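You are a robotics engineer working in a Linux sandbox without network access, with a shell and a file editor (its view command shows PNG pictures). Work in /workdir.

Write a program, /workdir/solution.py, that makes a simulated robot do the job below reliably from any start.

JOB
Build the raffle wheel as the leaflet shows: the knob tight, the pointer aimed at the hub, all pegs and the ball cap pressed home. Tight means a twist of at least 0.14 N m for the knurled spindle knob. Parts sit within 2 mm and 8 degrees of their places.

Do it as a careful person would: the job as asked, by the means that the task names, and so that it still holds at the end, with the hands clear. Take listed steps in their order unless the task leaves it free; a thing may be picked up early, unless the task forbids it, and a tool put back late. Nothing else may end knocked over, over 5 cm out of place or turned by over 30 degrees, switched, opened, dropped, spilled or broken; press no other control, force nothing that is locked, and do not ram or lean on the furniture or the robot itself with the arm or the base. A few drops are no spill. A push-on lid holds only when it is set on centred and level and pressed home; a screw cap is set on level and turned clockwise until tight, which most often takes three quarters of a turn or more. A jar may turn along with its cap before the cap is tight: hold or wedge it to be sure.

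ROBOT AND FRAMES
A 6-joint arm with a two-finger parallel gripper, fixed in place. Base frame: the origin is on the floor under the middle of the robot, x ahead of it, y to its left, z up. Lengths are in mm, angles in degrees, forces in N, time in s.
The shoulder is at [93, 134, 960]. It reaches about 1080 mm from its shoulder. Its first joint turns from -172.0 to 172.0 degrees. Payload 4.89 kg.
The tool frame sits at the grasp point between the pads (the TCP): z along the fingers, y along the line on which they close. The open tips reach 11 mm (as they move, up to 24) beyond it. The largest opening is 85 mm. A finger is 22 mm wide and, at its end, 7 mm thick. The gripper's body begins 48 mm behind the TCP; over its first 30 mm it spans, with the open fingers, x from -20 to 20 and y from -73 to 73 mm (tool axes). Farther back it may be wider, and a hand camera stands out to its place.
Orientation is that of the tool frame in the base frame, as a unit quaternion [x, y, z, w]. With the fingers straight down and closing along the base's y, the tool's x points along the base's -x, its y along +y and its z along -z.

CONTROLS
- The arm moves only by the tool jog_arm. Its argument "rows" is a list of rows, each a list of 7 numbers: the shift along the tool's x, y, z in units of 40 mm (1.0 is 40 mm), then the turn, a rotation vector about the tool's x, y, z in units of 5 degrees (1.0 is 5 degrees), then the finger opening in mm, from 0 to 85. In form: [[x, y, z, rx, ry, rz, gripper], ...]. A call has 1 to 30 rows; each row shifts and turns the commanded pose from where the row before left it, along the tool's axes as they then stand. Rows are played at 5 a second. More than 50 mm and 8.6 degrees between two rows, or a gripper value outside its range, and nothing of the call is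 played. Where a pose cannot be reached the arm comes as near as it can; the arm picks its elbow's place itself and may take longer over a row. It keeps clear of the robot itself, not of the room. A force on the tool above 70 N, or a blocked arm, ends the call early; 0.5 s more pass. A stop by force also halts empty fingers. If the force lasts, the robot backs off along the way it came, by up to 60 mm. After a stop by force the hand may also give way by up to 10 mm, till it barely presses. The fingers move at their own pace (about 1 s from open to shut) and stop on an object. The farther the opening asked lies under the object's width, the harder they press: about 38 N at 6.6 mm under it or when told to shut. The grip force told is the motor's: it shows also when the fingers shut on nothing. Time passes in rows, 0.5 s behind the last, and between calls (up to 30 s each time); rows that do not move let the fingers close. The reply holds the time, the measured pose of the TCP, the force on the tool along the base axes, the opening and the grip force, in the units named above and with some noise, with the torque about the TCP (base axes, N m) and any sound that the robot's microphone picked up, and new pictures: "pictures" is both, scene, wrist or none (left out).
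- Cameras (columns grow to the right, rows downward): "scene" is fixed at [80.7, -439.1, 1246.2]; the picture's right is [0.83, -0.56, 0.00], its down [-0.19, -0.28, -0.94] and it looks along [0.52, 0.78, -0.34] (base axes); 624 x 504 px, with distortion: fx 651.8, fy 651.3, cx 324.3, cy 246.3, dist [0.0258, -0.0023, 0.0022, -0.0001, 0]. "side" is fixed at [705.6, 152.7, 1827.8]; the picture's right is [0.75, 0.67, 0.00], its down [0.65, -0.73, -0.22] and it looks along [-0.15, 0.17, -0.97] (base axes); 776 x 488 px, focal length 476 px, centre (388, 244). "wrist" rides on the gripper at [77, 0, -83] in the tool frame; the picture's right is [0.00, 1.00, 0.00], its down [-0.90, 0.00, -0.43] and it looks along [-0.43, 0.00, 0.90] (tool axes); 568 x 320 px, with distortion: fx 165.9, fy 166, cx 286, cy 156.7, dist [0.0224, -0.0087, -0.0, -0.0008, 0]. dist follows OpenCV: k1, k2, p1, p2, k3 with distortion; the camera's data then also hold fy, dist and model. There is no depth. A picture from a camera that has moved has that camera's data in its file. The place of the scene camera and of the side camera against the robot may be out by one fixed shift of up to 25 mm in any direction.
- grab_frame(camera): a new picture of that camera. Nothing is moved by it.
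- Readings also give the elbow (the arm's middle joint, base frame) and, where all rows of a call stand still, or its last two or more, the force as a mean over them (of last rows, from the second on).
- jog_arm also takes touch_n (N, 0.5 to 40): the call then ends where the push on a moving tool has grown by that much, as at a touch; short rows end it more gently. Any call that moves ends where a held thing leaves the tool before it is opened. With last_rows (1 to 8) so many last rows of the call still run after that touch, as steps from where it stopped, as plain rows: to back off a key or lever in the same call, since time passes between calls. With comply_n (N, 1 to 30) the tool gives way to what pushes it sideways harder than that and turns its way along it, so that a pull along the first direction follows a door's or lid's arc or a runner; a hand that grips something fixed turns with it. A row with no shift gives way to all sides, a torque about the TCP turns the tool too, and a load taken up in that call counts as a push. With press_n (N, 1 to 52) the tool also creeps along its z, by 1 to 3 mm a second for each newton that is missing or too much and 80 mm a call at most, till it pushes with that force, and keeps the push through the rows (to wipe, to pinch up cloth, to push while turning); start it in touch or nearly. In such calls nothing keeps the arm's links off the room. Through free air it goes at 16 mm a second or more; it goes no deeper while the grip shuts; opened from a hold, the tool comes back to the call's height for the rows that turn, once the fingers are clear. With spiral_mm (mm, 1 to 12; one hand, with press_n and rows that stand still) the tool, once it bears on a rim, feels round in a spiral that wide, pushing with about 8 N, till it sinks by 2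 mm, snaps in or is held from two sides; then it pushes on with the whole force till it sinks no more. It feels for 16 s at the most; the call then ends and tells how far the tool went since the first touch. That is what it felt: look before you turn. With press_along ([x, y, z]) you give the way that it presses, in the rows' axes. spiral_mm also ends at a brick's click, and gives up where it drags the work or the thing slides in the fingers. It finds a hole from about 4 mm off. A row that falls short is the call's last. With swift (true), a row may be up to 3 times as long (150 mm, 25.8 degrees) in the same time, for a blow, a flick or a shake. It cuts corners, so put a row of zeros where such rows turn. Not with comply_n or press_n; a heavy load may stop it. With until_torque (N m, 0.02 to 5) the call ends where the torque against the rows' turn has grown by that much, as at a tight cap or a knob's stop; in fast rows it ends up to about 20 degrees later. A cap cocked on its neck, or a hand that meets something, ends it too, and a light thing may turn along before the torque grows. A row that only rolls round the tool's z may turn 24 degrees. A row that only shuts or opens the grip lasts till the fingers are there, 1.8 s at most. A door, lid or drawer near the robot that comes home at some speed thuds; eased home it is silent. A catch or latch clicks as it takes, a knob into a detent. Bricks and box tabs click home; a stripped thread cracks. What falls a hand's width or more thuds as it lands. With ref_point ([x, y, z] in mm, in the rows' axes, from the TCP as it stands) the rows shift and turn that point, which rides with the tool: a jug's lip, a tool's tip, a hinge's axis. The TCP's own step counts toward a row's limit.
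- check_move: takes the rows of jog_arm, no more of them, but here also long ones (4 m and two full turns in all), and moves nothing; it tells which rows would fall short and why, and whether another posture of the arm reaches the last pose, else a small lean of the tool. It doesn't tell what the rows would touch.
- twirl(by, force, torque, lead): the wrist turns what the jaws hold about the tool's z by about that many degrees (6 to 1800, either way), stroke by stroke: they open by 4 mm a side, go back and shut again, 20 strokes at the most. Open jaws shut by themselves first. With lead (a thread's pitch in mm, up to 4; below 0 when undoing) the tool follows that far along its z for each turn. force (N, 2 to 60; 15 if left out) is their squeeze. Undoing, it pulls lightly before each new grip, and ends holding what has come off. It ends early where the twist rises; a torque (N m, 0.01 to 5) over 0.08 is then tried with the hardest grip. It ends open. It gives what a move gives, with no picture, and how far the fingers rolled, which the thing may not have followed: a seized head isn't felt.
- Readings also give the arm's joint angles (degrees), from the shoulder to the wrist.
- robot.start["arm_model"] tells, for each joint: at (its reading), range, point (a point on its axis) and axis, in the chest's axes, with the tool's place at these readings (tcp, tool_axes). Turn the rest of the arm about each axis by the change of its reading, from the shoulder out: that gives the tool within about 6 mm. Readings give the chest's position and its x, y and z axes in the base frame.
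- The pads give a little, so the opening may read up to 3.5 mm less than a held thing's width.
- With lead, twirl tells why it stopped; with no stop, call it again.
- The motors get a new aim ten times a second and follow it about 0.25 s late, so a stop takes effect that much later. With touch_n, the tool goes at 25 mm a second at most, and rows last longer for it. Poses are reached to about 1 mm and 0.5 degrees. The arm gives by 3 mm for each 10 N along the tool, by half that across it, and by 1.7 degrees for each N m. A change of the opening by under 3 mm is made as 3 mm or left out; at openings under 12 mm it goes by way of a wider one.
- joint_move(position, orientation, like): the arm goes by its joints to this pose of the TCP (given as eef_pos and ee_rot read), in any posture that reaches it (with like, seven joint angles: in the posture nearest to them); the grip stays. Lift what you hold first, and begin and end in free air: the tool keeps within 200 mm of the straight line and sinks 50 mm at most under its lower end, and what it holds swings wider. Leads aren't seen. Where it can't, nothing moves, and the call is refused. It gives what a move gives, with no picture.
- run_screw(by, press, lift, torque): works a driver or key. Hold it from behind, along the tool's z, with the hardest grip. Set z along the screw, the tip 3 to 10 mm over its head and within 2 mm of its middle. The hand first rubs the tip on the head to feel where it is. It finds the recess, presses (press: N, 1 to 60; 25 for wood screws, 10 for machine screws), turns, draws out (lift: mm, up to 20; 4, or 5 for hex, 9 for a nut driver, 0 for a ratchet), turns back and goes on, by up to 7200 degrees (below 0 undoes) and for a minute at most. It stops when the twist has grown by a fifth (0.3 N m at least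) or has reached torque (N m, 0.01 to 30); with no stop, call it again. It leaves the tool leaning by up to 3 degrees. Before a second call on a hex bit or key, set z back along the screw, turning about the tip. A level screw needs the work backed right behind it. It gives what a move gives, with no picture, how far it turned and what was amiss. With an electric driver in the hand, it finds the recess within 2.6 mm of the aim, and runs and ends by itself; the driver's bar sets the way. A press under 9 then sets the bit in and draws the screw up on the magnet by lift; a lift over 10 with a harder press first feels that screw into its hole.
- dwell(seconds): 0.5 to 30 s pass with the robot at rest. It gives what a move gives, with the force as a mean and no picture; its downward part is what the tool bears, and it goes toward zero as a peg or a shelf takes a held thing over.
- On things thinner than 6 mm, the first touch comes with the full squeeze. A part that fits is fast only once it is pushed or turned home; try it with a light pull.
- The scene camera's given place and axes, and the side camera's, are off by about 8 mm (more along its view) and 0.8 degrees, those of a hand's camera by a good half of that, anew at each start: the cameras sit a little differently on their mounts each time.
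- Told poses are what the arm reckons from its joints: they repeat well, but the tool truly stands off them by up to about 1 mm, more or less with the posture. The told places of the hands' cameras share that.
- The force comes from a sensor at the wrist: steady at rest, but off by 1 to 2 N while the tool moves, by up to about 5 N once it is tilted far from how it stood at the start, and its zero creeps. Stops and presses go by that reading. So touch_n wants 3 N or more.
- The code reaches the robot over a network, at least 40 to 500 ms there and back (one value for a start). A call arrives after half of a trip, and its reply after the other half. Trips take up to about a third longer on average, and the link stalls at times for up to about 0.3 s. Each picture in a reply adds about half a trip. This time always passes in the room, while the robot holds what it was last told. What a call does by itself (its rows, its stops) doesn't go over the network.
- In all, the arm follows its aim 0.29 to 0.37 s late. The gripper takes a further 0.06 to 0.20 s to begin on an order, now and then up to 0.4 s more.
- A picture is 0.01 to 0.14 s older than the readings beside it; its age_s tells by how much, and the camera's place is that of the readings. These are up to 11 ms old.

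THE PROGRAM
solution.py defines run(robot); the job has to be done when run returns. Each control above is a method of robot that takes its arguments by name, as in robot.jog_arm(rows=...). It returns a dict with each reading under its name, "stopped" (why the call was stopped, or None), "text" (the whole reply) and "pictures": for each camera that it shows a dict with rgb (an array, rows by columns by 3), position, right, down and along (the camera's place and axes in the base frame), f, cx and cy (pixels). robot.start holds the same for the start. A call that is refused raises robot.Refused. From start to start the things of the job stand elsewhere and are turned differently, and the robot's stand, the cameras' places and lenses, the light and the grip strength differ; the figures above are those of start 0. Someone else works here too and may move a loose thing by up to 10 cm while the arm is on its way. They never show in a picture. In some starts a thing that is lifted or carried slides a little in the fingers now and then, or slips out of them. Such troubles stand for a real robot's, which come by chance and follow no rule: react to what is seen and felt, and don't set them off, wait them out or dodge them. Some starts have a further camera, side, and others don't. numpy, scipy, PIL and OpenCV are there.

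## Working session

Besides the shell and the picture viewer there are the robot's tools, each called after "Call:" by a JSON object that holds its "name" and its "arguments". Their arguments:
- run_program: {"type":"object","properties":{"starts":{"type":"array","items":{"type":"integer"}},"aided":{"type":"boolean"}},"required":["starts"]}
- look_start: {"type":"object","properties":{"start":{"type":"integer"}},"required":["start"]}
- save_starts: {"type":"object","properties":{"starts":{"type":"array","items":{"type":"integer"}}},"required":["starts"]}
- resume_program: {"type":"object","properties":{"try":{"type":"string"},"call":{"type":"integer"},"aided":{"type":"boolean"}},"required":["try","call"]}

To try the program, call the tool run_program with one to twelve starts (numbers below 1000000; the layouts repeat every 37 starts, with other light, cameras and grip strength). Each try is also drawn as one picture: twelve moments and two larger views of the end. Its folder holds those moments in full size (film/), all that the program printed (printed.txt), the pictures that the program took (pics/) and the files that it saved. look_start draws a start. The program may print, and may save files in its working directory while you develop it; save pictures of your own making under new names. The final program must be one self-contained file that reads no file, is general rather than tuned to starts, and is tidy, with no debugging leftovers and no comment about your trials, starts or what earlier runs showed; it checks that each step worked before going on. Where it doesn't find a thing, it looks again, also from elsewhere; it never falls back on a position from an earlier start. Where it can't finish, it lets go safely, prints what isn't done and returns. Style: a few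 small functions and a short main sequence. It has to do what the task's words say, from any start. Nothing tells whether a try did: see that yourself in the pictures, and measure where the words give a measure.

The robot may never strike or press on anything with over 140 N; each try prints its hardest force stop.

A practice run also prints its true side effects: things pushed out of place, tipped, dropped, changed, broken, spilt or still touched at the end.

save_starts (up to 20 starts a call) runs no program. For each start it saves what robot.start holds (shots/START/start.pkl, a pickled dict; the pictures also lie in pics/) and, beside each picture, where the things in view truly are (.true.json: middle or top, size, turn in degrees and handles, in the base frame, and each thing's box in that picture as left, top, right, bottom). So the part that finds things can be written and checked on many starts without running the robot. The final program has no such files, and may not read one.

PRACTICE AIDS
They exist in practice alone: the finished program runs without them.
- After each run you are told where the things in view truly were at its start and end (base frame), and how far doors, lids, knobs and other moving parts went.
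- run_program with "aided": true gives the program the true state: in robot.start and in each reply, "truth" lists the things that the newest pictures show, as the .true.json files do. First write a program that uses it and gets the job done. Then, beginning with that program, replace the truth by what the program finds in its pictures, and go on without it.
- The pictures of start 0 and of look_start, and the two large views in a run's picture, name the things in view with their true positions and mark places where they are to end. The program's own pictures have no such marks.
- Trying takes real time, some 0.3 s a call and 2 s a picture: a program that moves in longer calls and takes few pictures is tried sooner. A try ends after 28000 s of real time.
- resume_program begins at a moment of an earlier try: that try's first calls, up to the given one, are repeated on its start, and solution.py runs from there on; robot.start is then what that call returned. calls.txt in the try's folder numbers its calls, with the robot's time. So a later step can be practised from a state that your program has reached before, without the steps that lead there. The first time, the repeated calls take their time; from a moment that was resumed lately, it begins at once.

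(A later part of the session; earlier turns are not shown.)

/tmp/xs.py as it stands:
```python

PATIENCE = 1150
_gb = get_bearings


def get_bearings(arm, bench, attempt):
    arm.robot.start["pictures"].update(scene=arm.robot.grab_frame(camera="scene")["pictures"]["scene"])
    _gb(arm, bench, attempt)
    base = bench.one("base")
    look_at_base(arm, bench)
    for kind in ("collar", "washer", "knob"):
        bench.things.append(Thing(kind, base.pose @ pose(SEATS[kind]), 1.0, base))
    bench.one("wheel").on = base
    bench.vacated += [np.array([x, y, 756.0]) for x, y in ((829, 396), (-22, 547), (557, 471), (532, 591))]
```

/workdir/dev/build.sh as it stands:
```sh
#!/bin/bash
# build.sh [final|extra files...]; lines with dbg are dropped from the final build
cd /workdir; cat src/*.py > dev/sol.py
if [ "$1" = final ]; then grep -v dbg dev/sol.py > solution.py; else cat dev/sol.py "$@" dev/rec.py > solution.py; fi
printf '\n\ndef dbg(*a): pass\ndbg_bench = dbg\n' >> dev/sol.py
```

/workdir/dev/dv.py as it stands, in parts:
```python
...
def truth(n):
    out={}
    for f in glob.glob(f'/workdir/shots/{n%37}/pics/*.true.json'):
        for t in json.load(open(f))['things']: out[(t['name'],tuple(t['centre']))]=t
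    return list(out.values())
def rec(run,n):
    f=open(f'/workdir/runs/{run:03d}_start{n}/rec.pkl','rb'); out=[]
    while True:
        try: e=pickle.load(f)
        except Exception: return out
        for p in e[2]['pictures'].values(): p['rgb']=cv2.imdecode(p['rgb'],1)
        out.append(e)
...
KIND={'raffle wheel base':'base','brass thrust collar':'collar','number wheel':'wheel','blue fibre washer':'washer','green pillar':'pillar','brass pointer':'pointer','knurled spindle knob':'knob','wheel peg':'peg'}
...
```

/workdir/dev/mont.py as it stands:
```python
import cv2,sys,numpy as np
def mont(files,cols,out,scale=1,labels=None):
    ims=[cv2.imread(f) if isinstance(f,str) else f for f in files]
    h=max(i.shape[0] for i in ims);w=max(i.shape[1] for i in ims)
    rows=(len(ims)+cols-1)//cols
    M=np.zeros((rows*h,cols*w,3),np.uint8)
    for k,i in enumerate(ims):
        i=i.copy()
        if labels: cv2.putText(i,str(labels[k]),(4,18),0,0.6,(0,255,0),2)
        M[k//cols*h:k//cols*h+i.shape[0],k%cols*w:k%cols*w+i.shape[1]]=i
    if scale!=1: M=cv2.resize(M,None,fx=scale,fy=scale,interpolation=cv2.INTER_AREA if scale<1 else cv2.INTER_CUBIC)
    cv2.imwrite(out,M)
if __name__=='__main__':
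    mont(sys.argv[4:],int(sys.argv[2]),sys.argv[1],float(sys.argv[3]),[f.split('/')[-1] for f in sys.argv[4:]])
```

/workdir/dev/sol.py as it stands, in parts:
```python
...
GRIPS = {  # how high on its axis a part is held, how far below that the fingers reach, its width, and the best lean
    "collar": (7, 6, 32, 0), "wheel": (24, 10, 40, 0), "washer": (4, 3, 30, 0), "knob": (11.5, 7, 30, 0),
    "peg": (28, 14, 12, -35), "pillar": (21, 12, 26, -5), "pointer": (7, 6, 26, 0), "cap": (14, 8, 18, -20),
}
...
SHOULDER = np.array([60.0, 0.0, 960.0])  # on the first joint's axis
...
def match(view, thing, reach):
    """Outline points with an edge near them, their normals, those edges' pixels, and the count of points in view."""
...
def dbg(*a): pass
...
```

View /tmp/a.png

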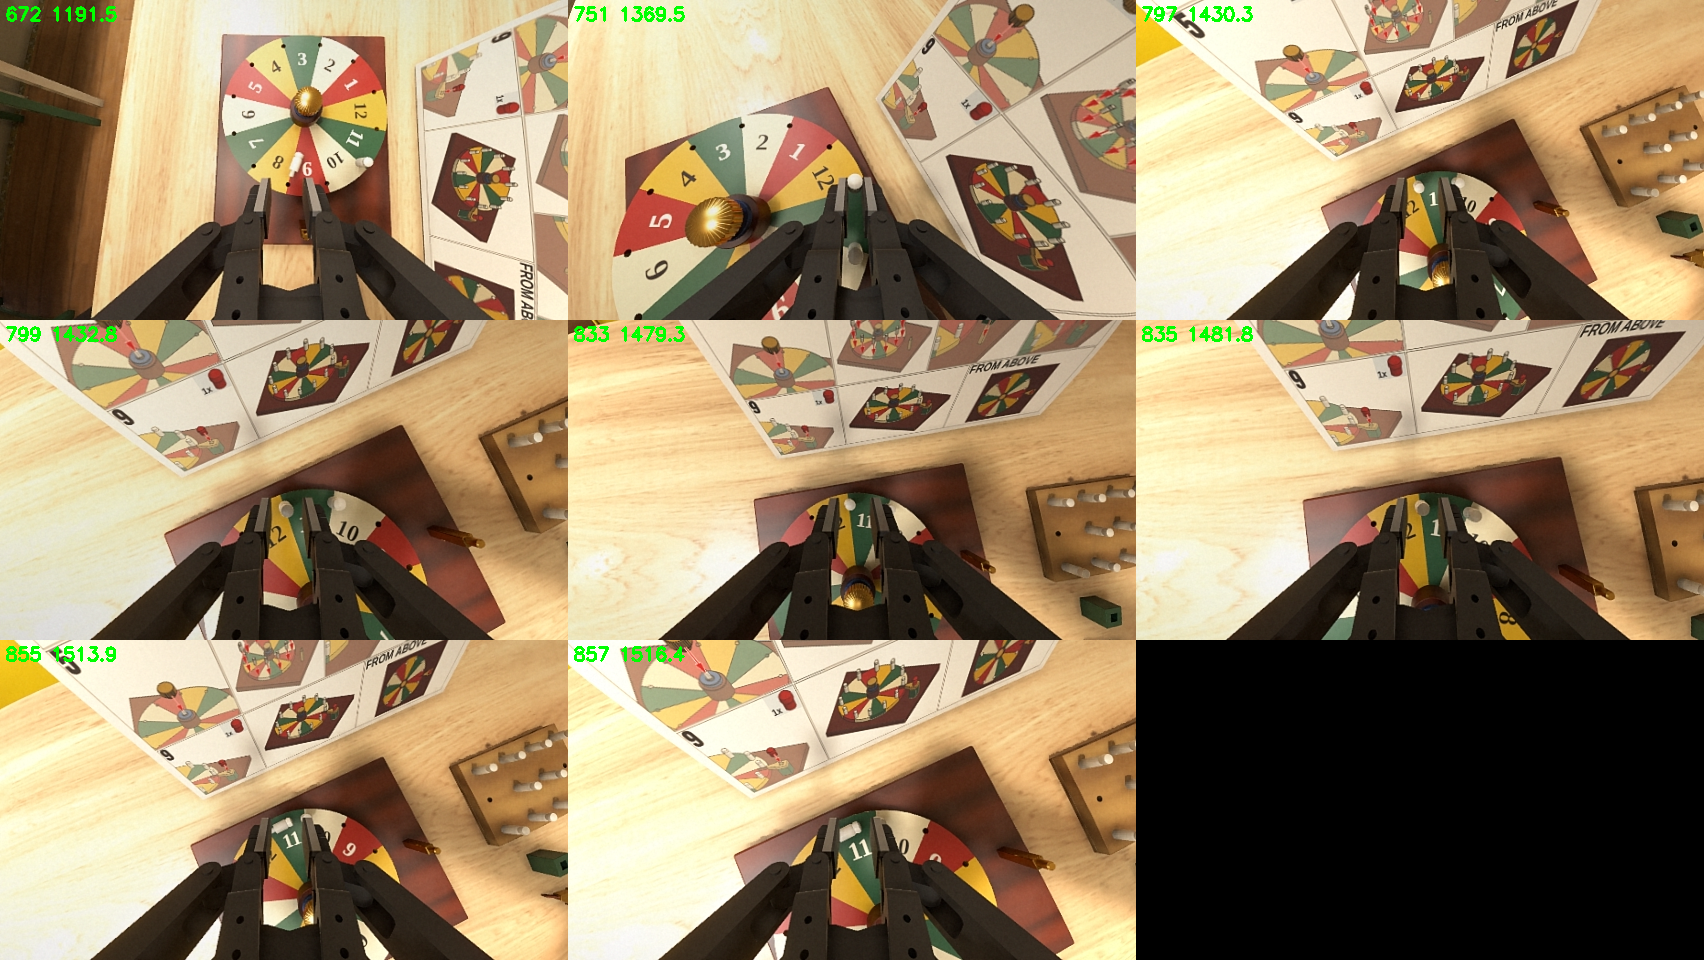

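```bash
cd /workdir; cat > /tmp/st.py <<'E'
import glob,re,collections,sys
C=collections.Counter(); bad=[]
for f in sorted(glob.glob('/workdir/runs/03[3-8]_start*/dbg.txt')+glob.glob('/workdir/runs/04*_start*/dbg.txt')):
    L=[l.split('] ',1)[1] if '] ' in l else l for l in open(f).read().split('\n')]; cur=None; i0=0
    for i,l in enumerate(L):
        m=re.match(r'(\w+) \[.*cost',l)
        if m: cur=m.group(1); i0=i
        if l.startswith('   aimed'): ia=i
        if cur=='peg' and l.startswith('   try') and 'True' in l:
            seq=L[ia+1:i]; snap=any('snap' in x for x in seq)
            rest=[]
            for x in L[i+1:]:
                if re.match(r'(\w+) \[.*cost',x) or 'wheel off' in x: break
                rest.append(x)
                if 'SETBACK' in x: break
            if snap: C['in hand']+=1; continue
            n=sum('grip' in x for x in rest); sb=[x for x in rest if 'SETBACK' in x]
            key=('top',n,sb[0][:40] if sb else 'ok'); C[key]+=1
            if n or sb: bad.append((f.split('/')[-2],key,[tuple(x.split()[2:4]) for x in seq],L[ia]))
print(C)
for b in bad: print(b[0],b[1],b[3],' '.join(f'{h}/{p}' for h,p in b[2]))
E
python /tmp/st.py; grep -n "^SAG\|^SHANK\|^GRIPS" -A3 src/b_kit.py | head -30
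```

```text
Counter({'in hand': 675, ('top', 0, 'ok'): 42, ('top', 4, 'SETBACK the peg did not snap home'): 5, ('top', 3, 'ok'): 1, ('top', 1, 'ok'): 1})
034_start320 ('top', 3, 'ok')    aimed [ 0.14 -0.54 10.98] 8.25/0.1 6.25/-0.1 4.25/0.2 2.95/2.0 1.75/5.0 0.65/7.0 0.25/9.8 -1.35/2.7 -3.85/3.9 -6.55/3.6
035_start330 ('top', 4, 'SETBACK the peg did not snap home')    aimed [-0.43 -0.15 11.3 ] 8.53/-0.3 6.33/-0.4 5.43/4.0 4.03/4.8 3.73/5.8 2.93/9.1 1.33/3.2 0.33/8.5 -1.87/8.7 -4.97/8.9 -5.37/14.6
035_start334 ('top', 4, 'SETBACK the peg did not snap home')    aimed [ 0.31  0.07 10.26] 7.71/-0.4 5.11/-0.3 3.11/-0.6 1.01/-0.1 -0.7/0.4 -2.5/1.3 -3.4/6.0 -3.9/11.1 -5.9/11.4
035_start334 ('top', 4, 'SETBACK the peg did not snap home')    aimed [-0.1   0.04 10.34] 7.56/-0.5 5.56/-0.7 3.06/0.0 1.06/0.3 0.76/3.5 0.56/6.4 0.46/10.4 -0.35/4.4 -1.95/6.2 -3.15/8.5 -6.35/7.5
035_start334 ('top', 4, 'SETBACK the peg did not snap home')    aimed [-0.1   0.22 15.67] 14.21/0.1 12.01/0.6 10.7/1.8 9.9/5.0 9.5/5.3 9.2/6.8 7.5/6.0 7.3/6.8 7.2/8.7 -3.7/-16.4 -4.0/-11.7 -5.7/-9.5
035_start334 ('top', 4, 'SETBACK the peg did not snap home')    aimed [ 0.55 -0.43 10.88] 8.01/1.0 6.71/3.0 5.31/3.8 5.21/6.5 5.01/9.3 4.81/4.9 3.51/6.9 1.51/10.1 -0.69/10.2 -3.4/11.5 -4.7/13.0 -7.1/11.6
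035_start337 ('top', 1, 'ok')    aimed [-0.31 -0.27 10.68] 10.05/4.1 8.85/3.5 8.25/5.6 7.25/6.9 6.85/8.6 5.35/3.1 2.75/3.2 -0.05/3.7 -2.25/4.2 -4.55/5.6 -6.55/5.4
11:SAG = {"peg": 4, "cap": 0}  # the parts that snap in, and how far their seat gives way under the push
12-SYMMETRY = {"pointer": 360, "pillar": 90, "wheel": 30}  # the other parts are round
13-TILTS = {  # at which a small part can come to rest, the usual one first; the least mistakable parts lead
14-    "collar": (0, 90), "pointer": (0,), "pillar": (0, 90), "knob": (0, 47, 90, 180),
--
17:GRIPS = {  # how high on its axis a part is held, how far below that the fingers reach, its width, and the best lean
18-    "collar": (7, 6, 32, 0), "wheel": (24, 10, 40, 0), "washer": (4, 3, 30, 0), "knob": (11.5, 7, 30, 0),
19-    "peg": (28, 14, 12, -35), "pillar": (21, 12, 26, -5), "pointer": (7, 6, 26, 0), "cap": (14, 8, 18, -20),
20-}
```

```bash
cd /workdir
printf '\nPATIENCE = 1800\n' > /tmp/xs.py; dev/build.sh /tmp/xs.py
```

```text
(no output)
```

Call:
{"name": "run_program", "arguments": {"starts": [391,428,465,502,383], "aided": true}}

```text
start 391: the program ran to its end; ended at 1713 s after 1099 calls; force stops 0; side effects: none; picture: runs/043_start391/film.png
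truly, at the start (base frame, mm): raffle wheel base middle [832.0, 26.0, 790.0], turned -132.0 degrees; brass thrust collar middle [550.0, -16.0, 755.0], turned 137.0 degrees; number wheel middle [1058.0, 264.0, 766.0], turned -19.0 degrees; blue fibre washer middle [688.0, 123.0, 752.0], turned 75.0 degrees; green pillar middle [620.0, -143.0, 765.0], turned -48.0 degrees; brass pointer middle [554.0, -110.0, 755.0], turned -163.0 degrees; knurled spindle knob middle [442.0, -257.0, 760.0], turned 91.0 degrees; wheel peg middle [699.0, -163.0, 772.0], turned -135.0 degrees; wheel peg middle [666.0, -195.0, 772.0], turned -135.0 degrees; wheel peg middle [634.0, -228.0, 772.0], turned -135.0 degrees; wheel peg middle [601.0, -260.0, 772.0], turned -135.0 degrees; wheel peg middle [669.0, -103.0, 756.0], turned -167.0 degrees; wheel peg middle [699.0, -228.0, 772.0], turned -135.0 degrees; wheel peg middle [666.0, -260.0, 772.0], turned -135.0 degrees; wheel peg middle [548.0, -313.0, 756.0], turned -2.0 degrees; wheel peg middle [764.0, -228.0, 772.0], turned -135.0 degrees
truly, at the end (base frame, mm): raffle wheel base middle [831.0, 26.0, 790.0], turned -132.0 degrees; brass thrust collar middle [848.0, 44.0, 776.0], turned -171.0 degrees; number wheel middle [848.0, 44.0, 797.0], turned 19.0 degrees; blue fibre washer middle [848.0, 44.0, 815.0], turned 108.0 degrees; green pillar middle [748.0, -67.0, 786.0], turned -42.0 degrees; brass pointer middle [756.0, -58.0, 806.0], turned -132.0 degrees; knurled spindle knob middle [848.0, 44.0, 829.0], turned 153.0 degrees; wheel peg middle [855.0, -54.0, 801.0], turned -101.0 degrees; wheel peg middle [890.0, 132.0, 801.0], turned -131.0 degrees; wheel peg middle [929.0, 99.0, 801.0], turned -154.0 degrees; wheel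 peg middle [903.0, -37.0, 801.0], turned -160.0 degrees; wheel peg middle [750.0, 37.0, 801.0], turned -134.0 degrees; wheel peg middle [841.0, 142.0, 801.0], turned -100.0 degrees; wheel peg middle [946.0, 52.0, 801.0], turned -127.0 degrees; wheel peg middle [793.0, 125.0, 800.0], turned 141.0 degrees; wheel peg middle [936.0, 2.0, 801.0], turned -145.0 degrees
Setback: the peg did not go home
The raffle wheel is built.
cpu 101

start 428: the program ran to its end; ended at 1889 s after 809 calls; force stops 0; side effects: none; picture: runs/043_start428/film.png
truly, at the start (base frame, mm): raffle wheel base middle [832.0, 26.0, 790.0], turned -132.0 degrees; brass thrust collar middle [550.0, -16.0, 755.0], turned 137.0 degrees; number wheel middle [1058.0, 264.0, 766.0], turned -19.0 degrees; blue fibre washer middle [688.0, 123.0, 752.0], turned 75.0 degrees; green pillar middle [620.0, -143.0, 765.0], turned -48.0 degrees; brass pointer middle [554.0, -110.0, 755.0], turned -163.0 degrees; knurled spindle knob middle [442.0, -257.0, 760.0], turned 91.0 degrees; wheel peg middle [699.0, -163.0, 772.0], turned -135.0 degrees; wheel peg middle [666.0, -195.0, 772.0], turned -135.0 degrees; wheel peg middle [634.0, -228.0, 772.0], turned -135.0 degrees; wheel peg middle [601.0, -260.0, 772.0], turned -135.0 degrees; wheel peg middle [669.0, -103.0, 756.0], turned -167.0 degrees; wheel peg middle [699.0, -228.0, 772.0], turned -135.0 degrees; wheel peg middle [666.0, -260.0, 772.0], turned -135.0 degrees; wheel peg middle [548.0, -313.0, 756.0], turned -2.0 degrees; wheel peg middle [764.0, -228.0, 772.0], turned -135.0 degrees
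truly, at the end (base frame, mm): raffle wheel base middle [832.0, 26.0, 790.0], turned -132.0 degrees; brass thrust collar middle [849.0, 45.0, 776.0], turned -147.0 degrees; number wheel middle [1170.0, 311.0, 766.0], turned -19.0 degrees; blue fibre washer middle [688.0, 123.0, 752.0], turned 75.0 degrees; green pillar middle [620.0, -143.0, 765.0], turned -48.0 degrees; brass pointer middle [554.0, -110.0, 755.0], turned -163.0 degrees; knurled spindle knob middle [442.0, -257.0, 760.0], turned 91.0 degrees; wheel peg middle [699.0, -163.0, 772.0], turned -135.0 degrees; wheel peg middle [666.0, -195.0, 772.0], turned -135.0 degrees; wheel peg middle [634.0, -228.0, 772.0], turned -135.0 degrees; wheel peg middle [601.0, -260.0, 772.0], turned -135.0 degrees; wheel peg middle [669.0, -103.0, 756.0], turned -167.0 degrees; wheel peg middle [699.0, -228.0, 772.0], turned -135.0 degrees; wheel peg middle [666.0, -260.0, 772.0], turned -135.0 degrees; wheel peg middle [548.0, -313.0, 756.0], turned -2.0 degrees; wheel peg middle [764.0, -228.0, 772.0], turned -135.0 degrees
Setback: the pictures of the wheel do not agree
Setback: stopped in row 5: the held thing left the tool; the commanded pose is now the measured one
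Setback: there was no room to grip the wheel
Setback: there was no room to grip the wheel
Setback: there was no room to grip the wheel
Setback: there was no room to grip the wheel
Setback: there was no room to grip the wheel
Setback: there was no room to grip the wheel
Setback: there was no room to grip the wheel
Not done: wheel, washer, knob, peg, peg, peg, peg, peg, peg, peg, peg, peg, peg, peg, peg, pillar, pointer, cap
cpu 339

start 465: the program ran to its end; ended at 1406 s after 779 calls; force stops 0; side effects: none; picture: runs/043_start465/film.png
truly, at the start (base frame, mm): raffle wheel base middle [832.0, 26.0, 790.0], turned -132.0 degrees; brass thrust collar middle [550.0, -16.0, 755.0], turned 137.0 degrees; number wheel middle [1058.0, 264.0, 766.0], turned -19.0 degrees; blue fibre washer middle [688.0, 123.0, 752.0], turned 75.0 degrees; green pillar middle [620.0, -143.0, 765.0], turned -48.0 degrees; brass pointer middle [554.0, -110.0, 755.0], turned -163.0 degrees; knurled spindle knob middle [442.0, -256.0, 760.0], turned 91.0 degrees; wheel peg middle [699.0, -163.0, 772.0], turned -135.0 degrees; wheel peg middle [666.0, -195.0, 772.0], turned -135.0 degrees; wheel peg middle [634.0, -228.0, 772.0], turned -135.0 degrees; wheel peg middle [601.0, -260.0, 772.0], turned -135.0 degrees; wheel peg middle [669.0, -103.0, 756.0], turned -167.0 degrees; wheel peg middle [699.0, -228.0, 772.0], turned -135.0 degrees; wheel peg middle [666.0, -260.0, 772.0], turned -135.0 degrees; wheel peg middle [548.0, -313.0, 756.0], turned -2.0 degrees; wheel peg middle [764.0, -228.0, 772.0], turned -135.0 degrees
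truly, at the end (base frame, mm): raffle wheel base middle [909.0, 4.0, 790.0], turned -131.0 degrees; brass thrust collar middle [926.0, 23.0, 776.0], turned -162.0 degrees; number wheel middle [925.0, 23.0, 797.0], turned -12.0 degrees; blue fibre washer middle [925.0, 23.0, 815.0], turned 42.0 degrees; green pillar middle [827.0, -91.0, 786.0], turned -41.0 degrees; brass pointer middle [835.0, -82.0, 806.0], turned -131.0 degrees; knurled spindle knob middle [926.0, 23.0, 829.0], turned 106.0 degrees; wheel peg middle [827.0, 18.0, 801.0], turned -102.0 degrees; wheel peg middle [920.0, 121.0, 801.0], turned -72.0 degrees; wheel peg middle [843.0, -31.0, 801.0], turned -102.0 degrees; wheel peg middle [881.0, -65.0, 801.0], turned -102.0 degrees; wheel peg middle [979.0, -59.0, 801.0], turned -132.0 degrees; wheel peg middle [1023.0, 28.0, 801.0], turned -57.0 degrees; wheel peg middle [970.0, 110.0, 801.0], turned -102.0 degrees; wheel peg middle [838.0, 67.0, 801.0], turned 93.0 degrees; wheel peg middle [872.0, 105.0, 801.0], turned -117.0 degrees
Setback: the base is not where it was
The raffle wheel is built.
cpu 94

start 502: the program ran to its end; ended at 1807 s after 1088 calls; force stops 0; side effects: none; picture: runs/043_start502/film.png
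truly, at the start (base frame, mm): raffle wheel base middle [832.0, 26.0, 790.0], turned -132.0 degrees; brass thrust collar middle [550.0, -16.0, 755.0], turned 137.0 degrees; number wheel middle [1058.0, 264.0, 766.0], turned -19.0 degrees; blue fibre washer middle [688.0, 123.0, 752.0], turned 75.0 degrees; green pillar middle [620.0, -143.0, 765.0], turned -48.0 degrees; brass pointer middle [554.0, -110.0, 755.0], turned -163.0 degrees; knurled spindle knob middle [442.0, -257.0, 760.0], turned 91.0 degrees; wheel peg middle [699.0, -163.0, 772.0], turned -135.0 degrees; wheel peg middle [666.0, -195.0, 772.0], turned -135.0 degrees; wheel peg middle [634.0, -228.0, 772.0], turned -135.0 degrees; wheel peg middle [601.0, -260.0, 772.0], turned -135.0 degrees; wheel peg middle [669.0, -103.0, 756.0], turned -167.0 degrees; wheel peg middle [699.0, -228.0, 772.0], turned -135.0 degrees; wheel peg middle [666.0, -260.0, 772.0], turned -135.0 degrees; wheel peg middle [548.0, -313.0, 756.0], turned -2.0 degrees; wheel peg middle [764.0, -228.0, 772.0], turned -135.0 degrees
truly, at the end (base frame, mm): raffle wheel base middle [831.0, 25.0, 790.0], turned -132.0 degrees; number wheel middle [848.0, 43.0, 797.0], turned -73.0 degrees; blue fibre washer middle [848.0, 43.0, 815.0], turned 23.0 degrees; green pillar middle [620.0, -143.0, 765.0], turned -48.0 degrees; brass pointer middle [554.0, -110.0, 755.0], turned -163.0 degrees; knurled spindle knob middle [848.0, 43.0, 829.0], turned 171.0 degrees; wheel peg middle [796.0, 127.0, 801.0], turned -103.0 degrees; wheel peg middle [750.0, 40.0, 801.0], turned -104.0 degrees; wheel peg middle [634.0, -228.0, 772.0], turned -135.0 degrees; wheel peg middle [762.0, 90.0, 801.0], turned -89.0 degrees; wheel peg middle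 [851.0, -54.0, 800.0], turned -177.0 degrees; wheel peg middle [699.0, -228.0, 772.0], turned -135.0 degrees; wheel peg middle [666.0, -260.0, 772.0], turned -135.0 degrees; wheel peg middle [845.0, 141.0, 801.0], turned 125.0 degrees; wheel peg middle [934.0, -3.0, 801.0], turned -88.0 degrees; wheel peg middle [802.0, -43.0, 801.0], turned -134.0 degrees
Setback: the peg did not go home
Not done: peg, peg, peg, peg, pillar, pointer, cap
cpu 104

start 383: the program ran to its end; ended at 1816 s after 992 calls; force stops 0; side effects: none; picture: runs/043_start383/film.png
truly, at the start (base frame, mm): raffle wheel base middle [453.0, 432.0, 790.0], turned -1.0 degrees; brass thrust collar middle [720.0, 303.0, 755.0], turned 0.0 degrees; number wheel middle [100.0, 429.0, 766.0], turned 3.0 degrees; blue fibre washer middle [524.0, 249.0, 752.0], turned -33.0 degrees; green pillar middle [676.0, 253.0, 765.0], turned 135.0 degrees; brass pointer middle [716.0, 364.0, 755.0], turned 20.0 degrees; knurled spindle knob middle [840.0, 275.0, 760.0], turned -83.0 degrees; wheel peg middle [688.0, 421.0, 756.0], turned -77.0 degrees; wheel peg middle [787.0, 410.0, 756.0], turned -178.0 degrees; wheel peg middle [763.0, 459.0, 772.0], turned 0.0 degrees; wheel peg middle [865.0, 467.0, 756.0], turned -91.0 degrees; wheel peg middle [641.0, 518.0, 756.0], turned 62.0 degrees; wheel peg middle [717.0, 505.0, 772.0], turned 0.0 degrees; wheel peg middle [763.0, 505.0, 772.0], turned 0.0 degrees; wheel peg middle [809.0, 505.0, 772.0], turned 0.0 degrees; wheel peg middle [671.0, 551.0, 772.0], turned 0.0 degrees
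truly, at the end (base frame, mm): raffle wheel base middle [453.0, 432.0, 790.0], turned -1.0 degrees; brass thrust collar middle [428.0, 433.0, 776.0], turned 30.0 degrees; number wheel middle [428.0, 432.0, 797.0], turned -1.0 degrees; blue fibre washer middle [428.0, 432.0, 815.0], turned -31.0 degrees; green pillar middle [578.0, 430.0, 786.0], turned 179.0 degrees; brass pointer middle [567.0, 431.0, 806.0], turned -1.0 degrees; knurled spindle knob middle [428.0, 432.0, 829.0], turned -26.0 degrees; wheel peg middle [455.0, 527.0, 800.0], turned -152.0 degrees; wheel peg middle [523.0, 405.0, 801.0], turned -17.0 degrees; wheel peg middle [496.0, 362.0, 801.0], turned 57.0 degrees; wheel peg middle [401.0, 338.0, 801.0], turned -62.0 degrees; wheel peg middle [334.0, 409.0, 801.0], turned -75.0 degrees; wheel peg middle [523.0, 456.0, 801.0], turned -16.0 degrees; wheel peg middle [499.0, 501.0, 801.0], turned -16.0 degrees; wheel peg middle [452.0, 337.0, 801.0], turned 74.0 degrees; wheel peg middle [360.0, 503.0, 801.0], turned 60.0 degrees
Setback: stopped in row 4: the held thing left the tool; the commanded pose is now the measured one
Setback: there was no room to grip the peg
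Setback: there was no room to grip the peg
Setback: there was no room to grip the peg
Setback: there was no room to grip the peg
The raffle wheel is built.
cpu 383
```

```bash
cd /workdir; cp dev/final_042.py solution.py; sed -n 1,75p runs/043_start428/dbg.txt | grep -n "cal\|wheel\|SETBACK\|grip\|hand\|nudge" | cut -c1-220; for n in 391 502 465; do echo == $n; grep " cal " runs/043_start$n/dbg.txt | cut -c1-200; grep -E " try |^\[[0-9 ]*\] peg \[|SETBACK" runs/043_start$n/dbg.txt | awk '/ try /{printf "(%s,%s %s) ", $4,$5,substr($6,1,1)} !/ try /{printf "\n%s %s %s: ", $1,$3,$NF}'; echo; done
```

```text
4:[18 26] wheel [0.83]
5:[35 63] wheel [0.92 0.11]
6:[35 63] cal [ 3.02  5.23 -3.05 -0.    0.01 -0.42  0.01  0.06 -0.05 -0.04] 747.29 [0.17, 0.1, 0.9, 0.85, 0.9, 0.9, 0.84, 0.85]
7:[35 63] SETBACK the pictures of the wheel do not agree
11:[56 101] wheel [0.83]
12:[73 138] wheel [0.88]
13:[73 138] cal [ 2.32  6.55 -4.3   0.27 -0.09 -0.35 -0.02  0.35  0.04  0.06] 746.42 [0.91, 0.84, 0.85, 0.93, 0.87, 0.87, 0.82, 0.88]
18:[96 184] wheel [0.59 0.59]
20:[112 212] standing wheel [0.11 0.12 0.14 0.14 0.15 0.17 0.18 0.19 0.21 0.21 0.22 0.28]
21:[112 212] standing wheel [0.08 0.1  0.13 0.13 0.17 0.18 0.21 0.21 0.22 0.24 0.26 0.26]
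22:[112 212] standing wheel [0.07 0.07 0.09 0.11 0.12 0.13 0.17 0.18 0.2  0.2  0.22 0.27]
44:[167 369]   grip 30.7 [-1.1, -0.3, 4.9] [-0.3  -0.12 -0.99]
45:[169 371]   in hand 0.68 0.89 0.63 [-0.71 -0.    0.18] 1.76
46:[170 374] SETBACK stopped in row 5: the held thing left the tool; the commanded pose is now the measured one
51:[194 418] wheel [0.62]
53:[210 444] standing wheel [0.07 0.11 0.12 0.14 0.15 0.16 0.19 0.2  0.21 0.21 0.22 0.25]
54:[210 444] standing wheel [0.07 0.08 0.14 0.16 0.17 0.18 0.21 0.22 0.22 0.23 0.25 0.28]
55:[210 444] standing wheel [0.05 0.06 0.08 0.12 0.13 0.14 0.14 0.17 0.21 0.22 0.24 0.3 ]
== 391
[37 56] cal [ 0.36  1.22 -0.58  0.07  0.27  0.06  0.02  0.12  0.    0.2 ] 748.78 [0.94, 0.97, 0.92, 0.91, 0.92, 0.98, 0.93, 0.97]
(-0.72,-0.14 T) (0.35,-0.12 T) (0.42,0.22 T) (-0.22,-0.44 T) 
[177 peg 123.64: (-0.56,-0.28 F) (0.8,1.07 F) (0.81,-1.29 F) (0.51,-0.11 F) (-0.7,1.5 T) 
[287 peg inf: 
[300 peg 123.58: (0.13,-0.17 T) 
[329 peg 20.53: (-0.46,0.44 F) (-0.15,-0.46 T) 
[372 peg 19.65: (-0.74,-0.34 F) (0.04,-0.64 F) (1.01,-0.31 F) (0.53,0.37 F) (-0.37,0.56 F) (-1.68,-0.26 F) (-1.18,-1.15 F) (0.89,-0.69 F) (-1.36,0.87 F) (2.3,-0.51 F) 
[534 SETBACK home: 
[582 peg 19.74: (-0.78,-0.5 T) 
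[611 peg 17.86: (-0.14,-0.72 T) 
[641 peg 20.45: (0.89,-0.17 T) 
[670 peg 22.53: (-1.21,0.01 F) (-0.53,0.35 T) 
[714 peg 23.1: (-0.02,-0.14 T) 
[744 peg 20.13: (-0.22,-0.15 F) (0.3,0.4 F) (-1.24,-0.45 F) (1.23,-0.48 T) 
[823 peg 23.89: (0.45,0.74 F) (0.39,0.01 T) 
[868 peg 22.04: (0.44,0.19 F) (0.91,-0.84 T) 
[914 peg 27.91: (0.14,0.06 F) (1.08,-1.53 F) (2.16,-0.61 F) (1.11,-0.74 F) (-0.8,-0.35 T) (0.04,0.75 T) (0.05,0.52 T) (-0.28,1.25 F) (-0.52,-0.38 T) 
== 502
[35 59] cal [-2.13  3.06 -6.55 -0.22  0.26  0.72 -0.02 -0.   -0.02 -0.02] 750.2 [0.81, 0.83, 0.78, 0.82, 0.86, 0.84, 0.87, 0.86]
(0.81,-0.93 F) (0.71,-0.38 F) (-0.23,0.21 F) (-0.92,-1.02 F) (0.32,1.03 T) (-0.35,-0.07 T) (0.26,0.14 F) (0.14,0.1 F) (-0.34,0.13 F) (-1.3,-0.76 F) (0.21,-0.28 F) (1.11,-0.6 T) (0.43,0.12 T) 
[308 peg 128.8: (-0.11,-0.09 F) (1.34,-0.33 F) (-0.89,0.75 T) 
[374 peg 258.15: (-0.04,0.53 F) (0.18,0.23 F) (-1.34,-0.57 F) (0.8,-0.25 F) (-0.51,-1.31 F) (-1.13,0.94 F) (1.99,1.22 F) (1.76,-0.8 F) (0.03,-0.61 F) (-2.12,0.51 F) 
[533 SETBACK home: 
[593 peg 255.57: (0.46,-0.37 F) (-1.39,-0.46 F) (-0.41,0.11 F) (0.3,1.12 F) (1.29,0.14 T) 
[705 peg 21.47: (0.09,0.02 F) (-0.93,-0.11 F) (1.11,-0.61 F) (0.68,0.85 T) 
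[780 peg 20.49: (0.27,1.06 T) 
[809 peg 21.28: (0.25,0.33 T) 
[839 peg 21.21: (0.46,0.25 F) (-0.61,1.27 F) (0.58,0.85 F) (-1.13,0.08 F) (2.19,0.76 F) (1.26,0.49 F) (-0.8,0.05 F) (0.25,-1.09 F) (0.43,2.4 T) 
[996 peg 19.85: (0.38,1.6 T) 
[1027 peg 18.9: (1.28,1.98 F) (-0.03,2.29 F) (-0.04,0.95 T) 
== 465
[35 57] cal [-1.29  3.12  3.55 -0.41  0.18 -0.07  0.01  0.04 -0.02 -0.01] 750.42 [0.82, 0.86, 0.82, 0.78, 0.84, 0.89, 0.87, 0.86]

[104 SETBACK was: (-0.48,-0.3 T) (0.36,-0.17 T) (-0.44,-0.29 T) (0.0,0.27 T) 
[254 peg 160.29: (-0.58,-0.07 F) (0.98,-0.36 T) 
[302 peg 124.09: (-0.17,0.33 F) (0.88,-0.52 F) (-0.9,-0.17 T) 
[364 peg 19.57: (0.42,0.03 T) 
[394 peg 22.12: (0.05,-0.35 T) 
[424 peg 23.04: (0.0,0.14 T) 
[454 peg 23.94: (0.12,-0.06 T) 
[484 peg 27.43: (-0.2,-0.55 F) (0.15,0.27 T) 
[530 peg 23.17: (-0.09,0.14 T) 
[561 peg 28.6: (0.44,0.65 T) 
[592 peg 23.48: (-0.07,0.07 F) (1.3,0.62 T) 
[639 peg 30.46: (0.73,0.56 T) 
[670 peg 27.08: (0.34,-0.15 T) (-0.76,0.15 T) (-0.09,0.6 T) (-0.32,0.3 T) 
```

View /workdir/runs/043_start428/film.png

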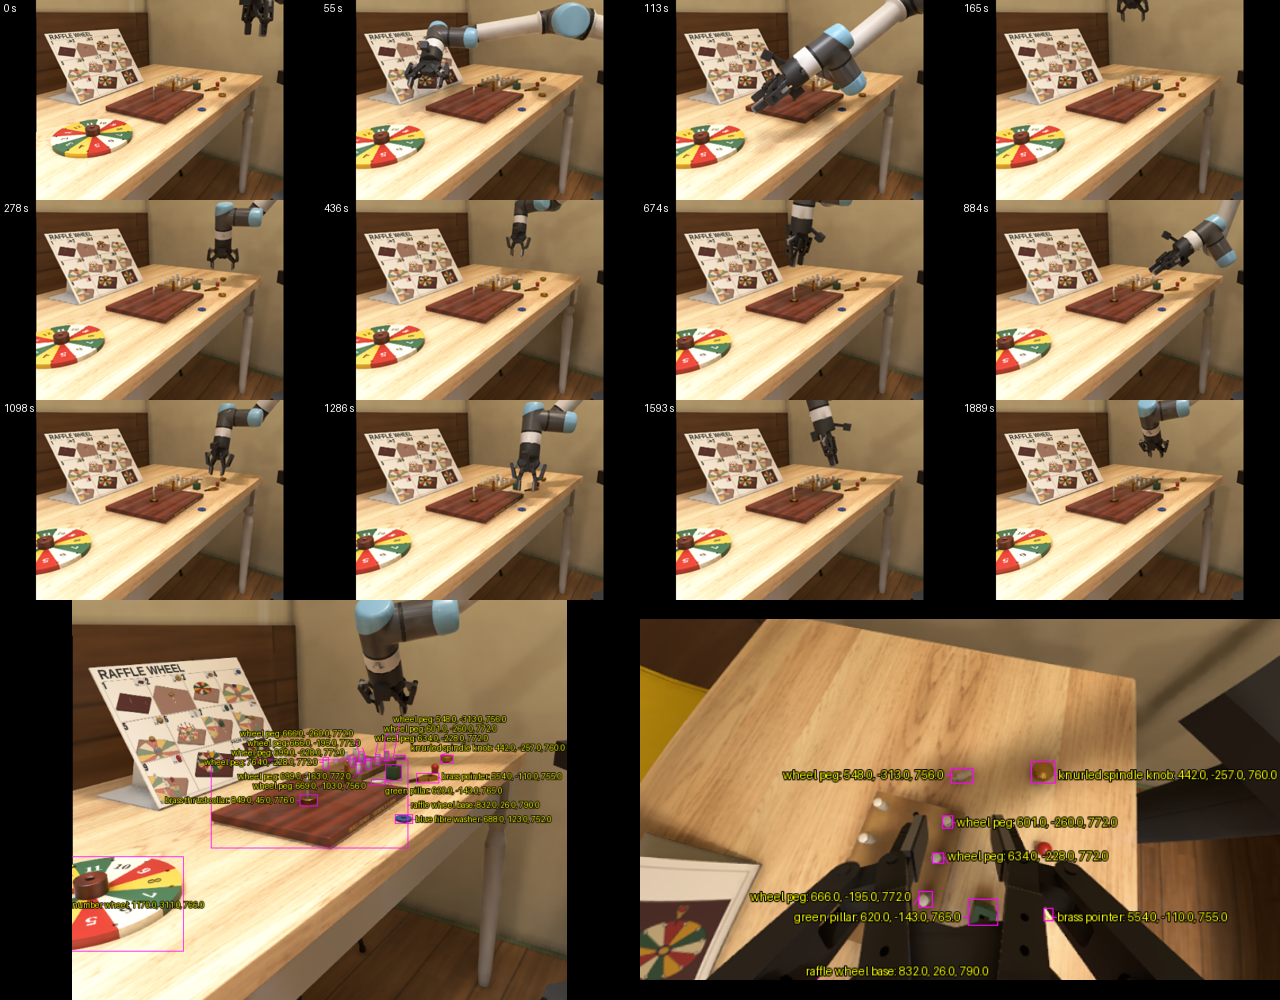

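```bash
cd /workdir; python - <<'E'
import sys; sys.path.insert(0,'dev')
from dv import *
L=rec(43,428); last=None
for i,e in enumerate(L):
    for t in e[2].get('truth') or []:
        if t['name']=='number wheel' and (last is None or norm(np.array(t['centre'])-last)>2):
            last=np.array(t['centre']); print(i,e[2].get('time_s'),last,round(norm(last[:2]-SHOULDER[:2])),e[3][-3:])
E
grep -n "wheel \[.*cost\|stopover\|nudge\|SETBACK" runs/043_start428/dbg.txt | cut -c1-200
python - <<'E'
import sys; sys.path.insert(0,'/workdir/dev')
from dv import *
out=[]
for n in range(37):
    T=truth(n); r={}
    for t in T:
        k=KIND.get(t['name'],'cap' if 'cap' in t['name'] else t['name']); d=norm(np.array(t['centre'][:2])-SHOULDER[:2]); r[k]=max(r.get(k,0),round(d))
    out.append((r.get('wheel'),n,r.get('base'),max(v for k,v in r.items() if k in GRIPS and k!='wheel')))
print(sorted(out,key=lambda x:-(x[0] or 0)))
E
```

```text
0 0.0 [1058.  264.  766.] 1032 ['_run_code', '<module>', 'run']
23 42.5 [1118.  286.  766.] 1096 ['travel', 'follow', 'play']
24 None [1135.  292.  766.] 1114 ['calibrate', 'views_round', 'look']
278 631.2 [1170.  311.  766.] 1153 ['glide', 'follow', 'play']
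7:[35 63] SETBACK the pictures of the wheel do not agree
46:[170 374] SETBACK stopped in row 5: the held thing left the tool; the commanded pose is now the measured one
86:[274 609] wheel [1134.9   296.78  762.42] False cost inf
87:[274 609]  stopover inf
88:[274 609]  nudge (array([1014.8 ,  237.83,  775.64]), array([1053.77,  260.33,  775.64]), array([0.75, 0.43, 0.5 ]))
89:[279 633] SETBACK there was no room to grip the wheel
113:[362 839] wheel [1165.4   314.54  766.43] False cost inf
114:[362 839]  stopover inf
115:[362 839]  nudge None
116:[362 839] SETBACK there was no room to grip the wheel
139:[438 1019] wheel [1165.74  313.76  766.43] False cost inf
140:[438 1019]  stopover inf
141:[438 1019]  nudge None
142:[438 1019] SETBACK there was no room to grip the wheel
164:[508 1176] wheel [1163.81  313.99  766.43] False cost inf
165:[508 1176]  stopover inf
166:[508 1176]  nudge None
167:[508 1176] SETBACK there was no room to grip the wheel
190:[584 1348] wheel [1165.16  314.08  766.43] False cost inf
191:[584 1348]  stopover inf
192:[584 1348]  nudge None
193:[584 1348] SETBACK there was no room to grip the wheel
216:[661 1533] wheel [1164.72  314.05  766.43] False cost inf
217:[661 1533]  stopover inf
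218:[661 1533]  nudge None
219:[661 1533] SETBACK there was no room to grip the wheel
242:[738 1720] wheel [1163.98  313.12  766.43] False cost inf
243:[738 1720]  stopover inf
244:[738 1720]  nudge None
245:[738 1720] SETBACK there was no room to grip the wheel
[(1032, 21, 772, 740), (979, 5, 719, 680), (938, 3, 729, 731), (880, 32, 654, 672), (759, 27, 561, 743), (668, 15, 593, 794), (610, 33, 578, 897), (553, 30, 613, 887), (520, 28, 571, 945), (508, 26, 559, 996), (500, 24, 564, 924), (476, 16, 539, 816), (462, 17, 534, 830), (460, 9, 626, 1046), (456, 34, 596, 924), (454, 18, 575, 948), (452, 12, 626, 985), (450, 10, 581, 975), (438, 0, 547, 974), (431, 13, 584, 931), (428, 4, 459, 953), (428, 36, 491, 954), (427, 1, 588, 963), (420, 11, 623, 1017), (420, 20, 528, 880), (412, 25, 527, 909), (410, 23, 556, 939), (408, 6, 622, 963), (400, 7, 556, 911), (396, 2, 561, 916), (396, 31, 438, 815), (390, 22, 589, 947), (387, 8, 495, 897), (384, 14, 556, 973), (384, 19, 588, 957), (382, 35, 622, 1026), (374, 29, 617, 1025)]
```

```bash
cd /workdir && cmp solution.py dev/final_042.py && echo same && wc -l solution.py && ls runs | tail -8
```

```text
same
1631 solution.py
042_start389
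042_start390
042_start391
043_start383
043_start391
043_start428
043_start465
043_start502
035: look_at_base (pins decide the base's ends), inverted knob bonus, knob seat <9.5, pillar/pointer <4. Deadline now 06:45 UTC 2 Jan
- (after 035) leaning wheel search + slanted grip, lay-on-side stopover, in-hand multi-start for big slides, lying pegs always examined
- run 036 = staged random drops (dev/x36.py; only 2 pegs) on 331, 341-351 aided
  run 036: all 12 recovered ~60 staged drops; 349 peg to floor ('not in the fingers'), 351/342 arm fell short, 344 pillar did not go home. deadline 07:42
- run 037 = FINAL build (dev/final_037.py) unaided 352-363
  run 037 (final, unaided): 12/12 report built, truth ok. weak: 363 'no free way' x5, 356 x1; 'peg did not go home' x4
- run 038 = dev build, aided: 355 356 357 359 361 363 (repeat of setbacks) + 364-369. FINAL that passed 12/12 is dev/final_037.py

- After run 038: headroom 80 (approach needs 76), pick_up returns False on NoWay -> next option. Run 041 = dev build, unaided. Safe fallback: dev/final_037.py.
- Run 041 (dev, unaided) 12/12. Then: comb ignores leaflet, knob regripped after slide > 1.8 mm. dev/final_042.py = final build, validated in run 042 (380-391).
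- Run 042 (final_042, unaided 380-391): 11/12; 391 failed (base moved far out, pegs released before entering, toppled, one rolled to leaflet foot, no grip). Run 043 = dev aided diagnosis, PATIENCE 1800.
```

```bash
cd /workdir && wc -l src/* 2>/dev/null || wc -l dev/src/*; ls dev | head -100
```

```text
   94 src/a_geo.py
  103 src/b_kit.py
  126 src/c_arm.py
  155 src/d_view.py
  165 src/e_spot.py
  174 src/f_bench.py
  269 src/g_survey.py
  166 src/h_plan.py
  373 src/i_handle.py
   35 src/j_main.py
 1660 total
__pycache__
a.png
at.py
b.png
build.sh
cal11.pkl
calls.py
collect.py
cramped.py
dry.py
dryjob.py
dv.py
e1.py
e2.py
e3.py
ed.py
ends.py
exam.py
final_037.py
final_042.py
fing.py
flip.py
hits.py
ins.py
ld.py
lib0.py
m1.png
m2.png
m3.png
map.py
mont.py
nudges.py
pegs.py
pillar.py
prior.py
prior2.py
probe.py
rec.py
replay.py
seq.py
slides.py
snaps.py
sol.py
src_018
src_018b
src_020
src_021
src_023
src_024
src_030
src_031
src_033
src_034
src_035
src_036
src_037
src_042
summ.py
t_cal.py
t_cal2.py
t_cal3.py
t_geo.py
t_geo2.py
t_ik.py
vis0.py
x0.py
x1.py
x19.py
x20.py
x21.py
x22.py
x25.py
x25b.py
x25c.py
x25d.py
x25e.py
x30.py
x32.py
x36.py
xres.py
```

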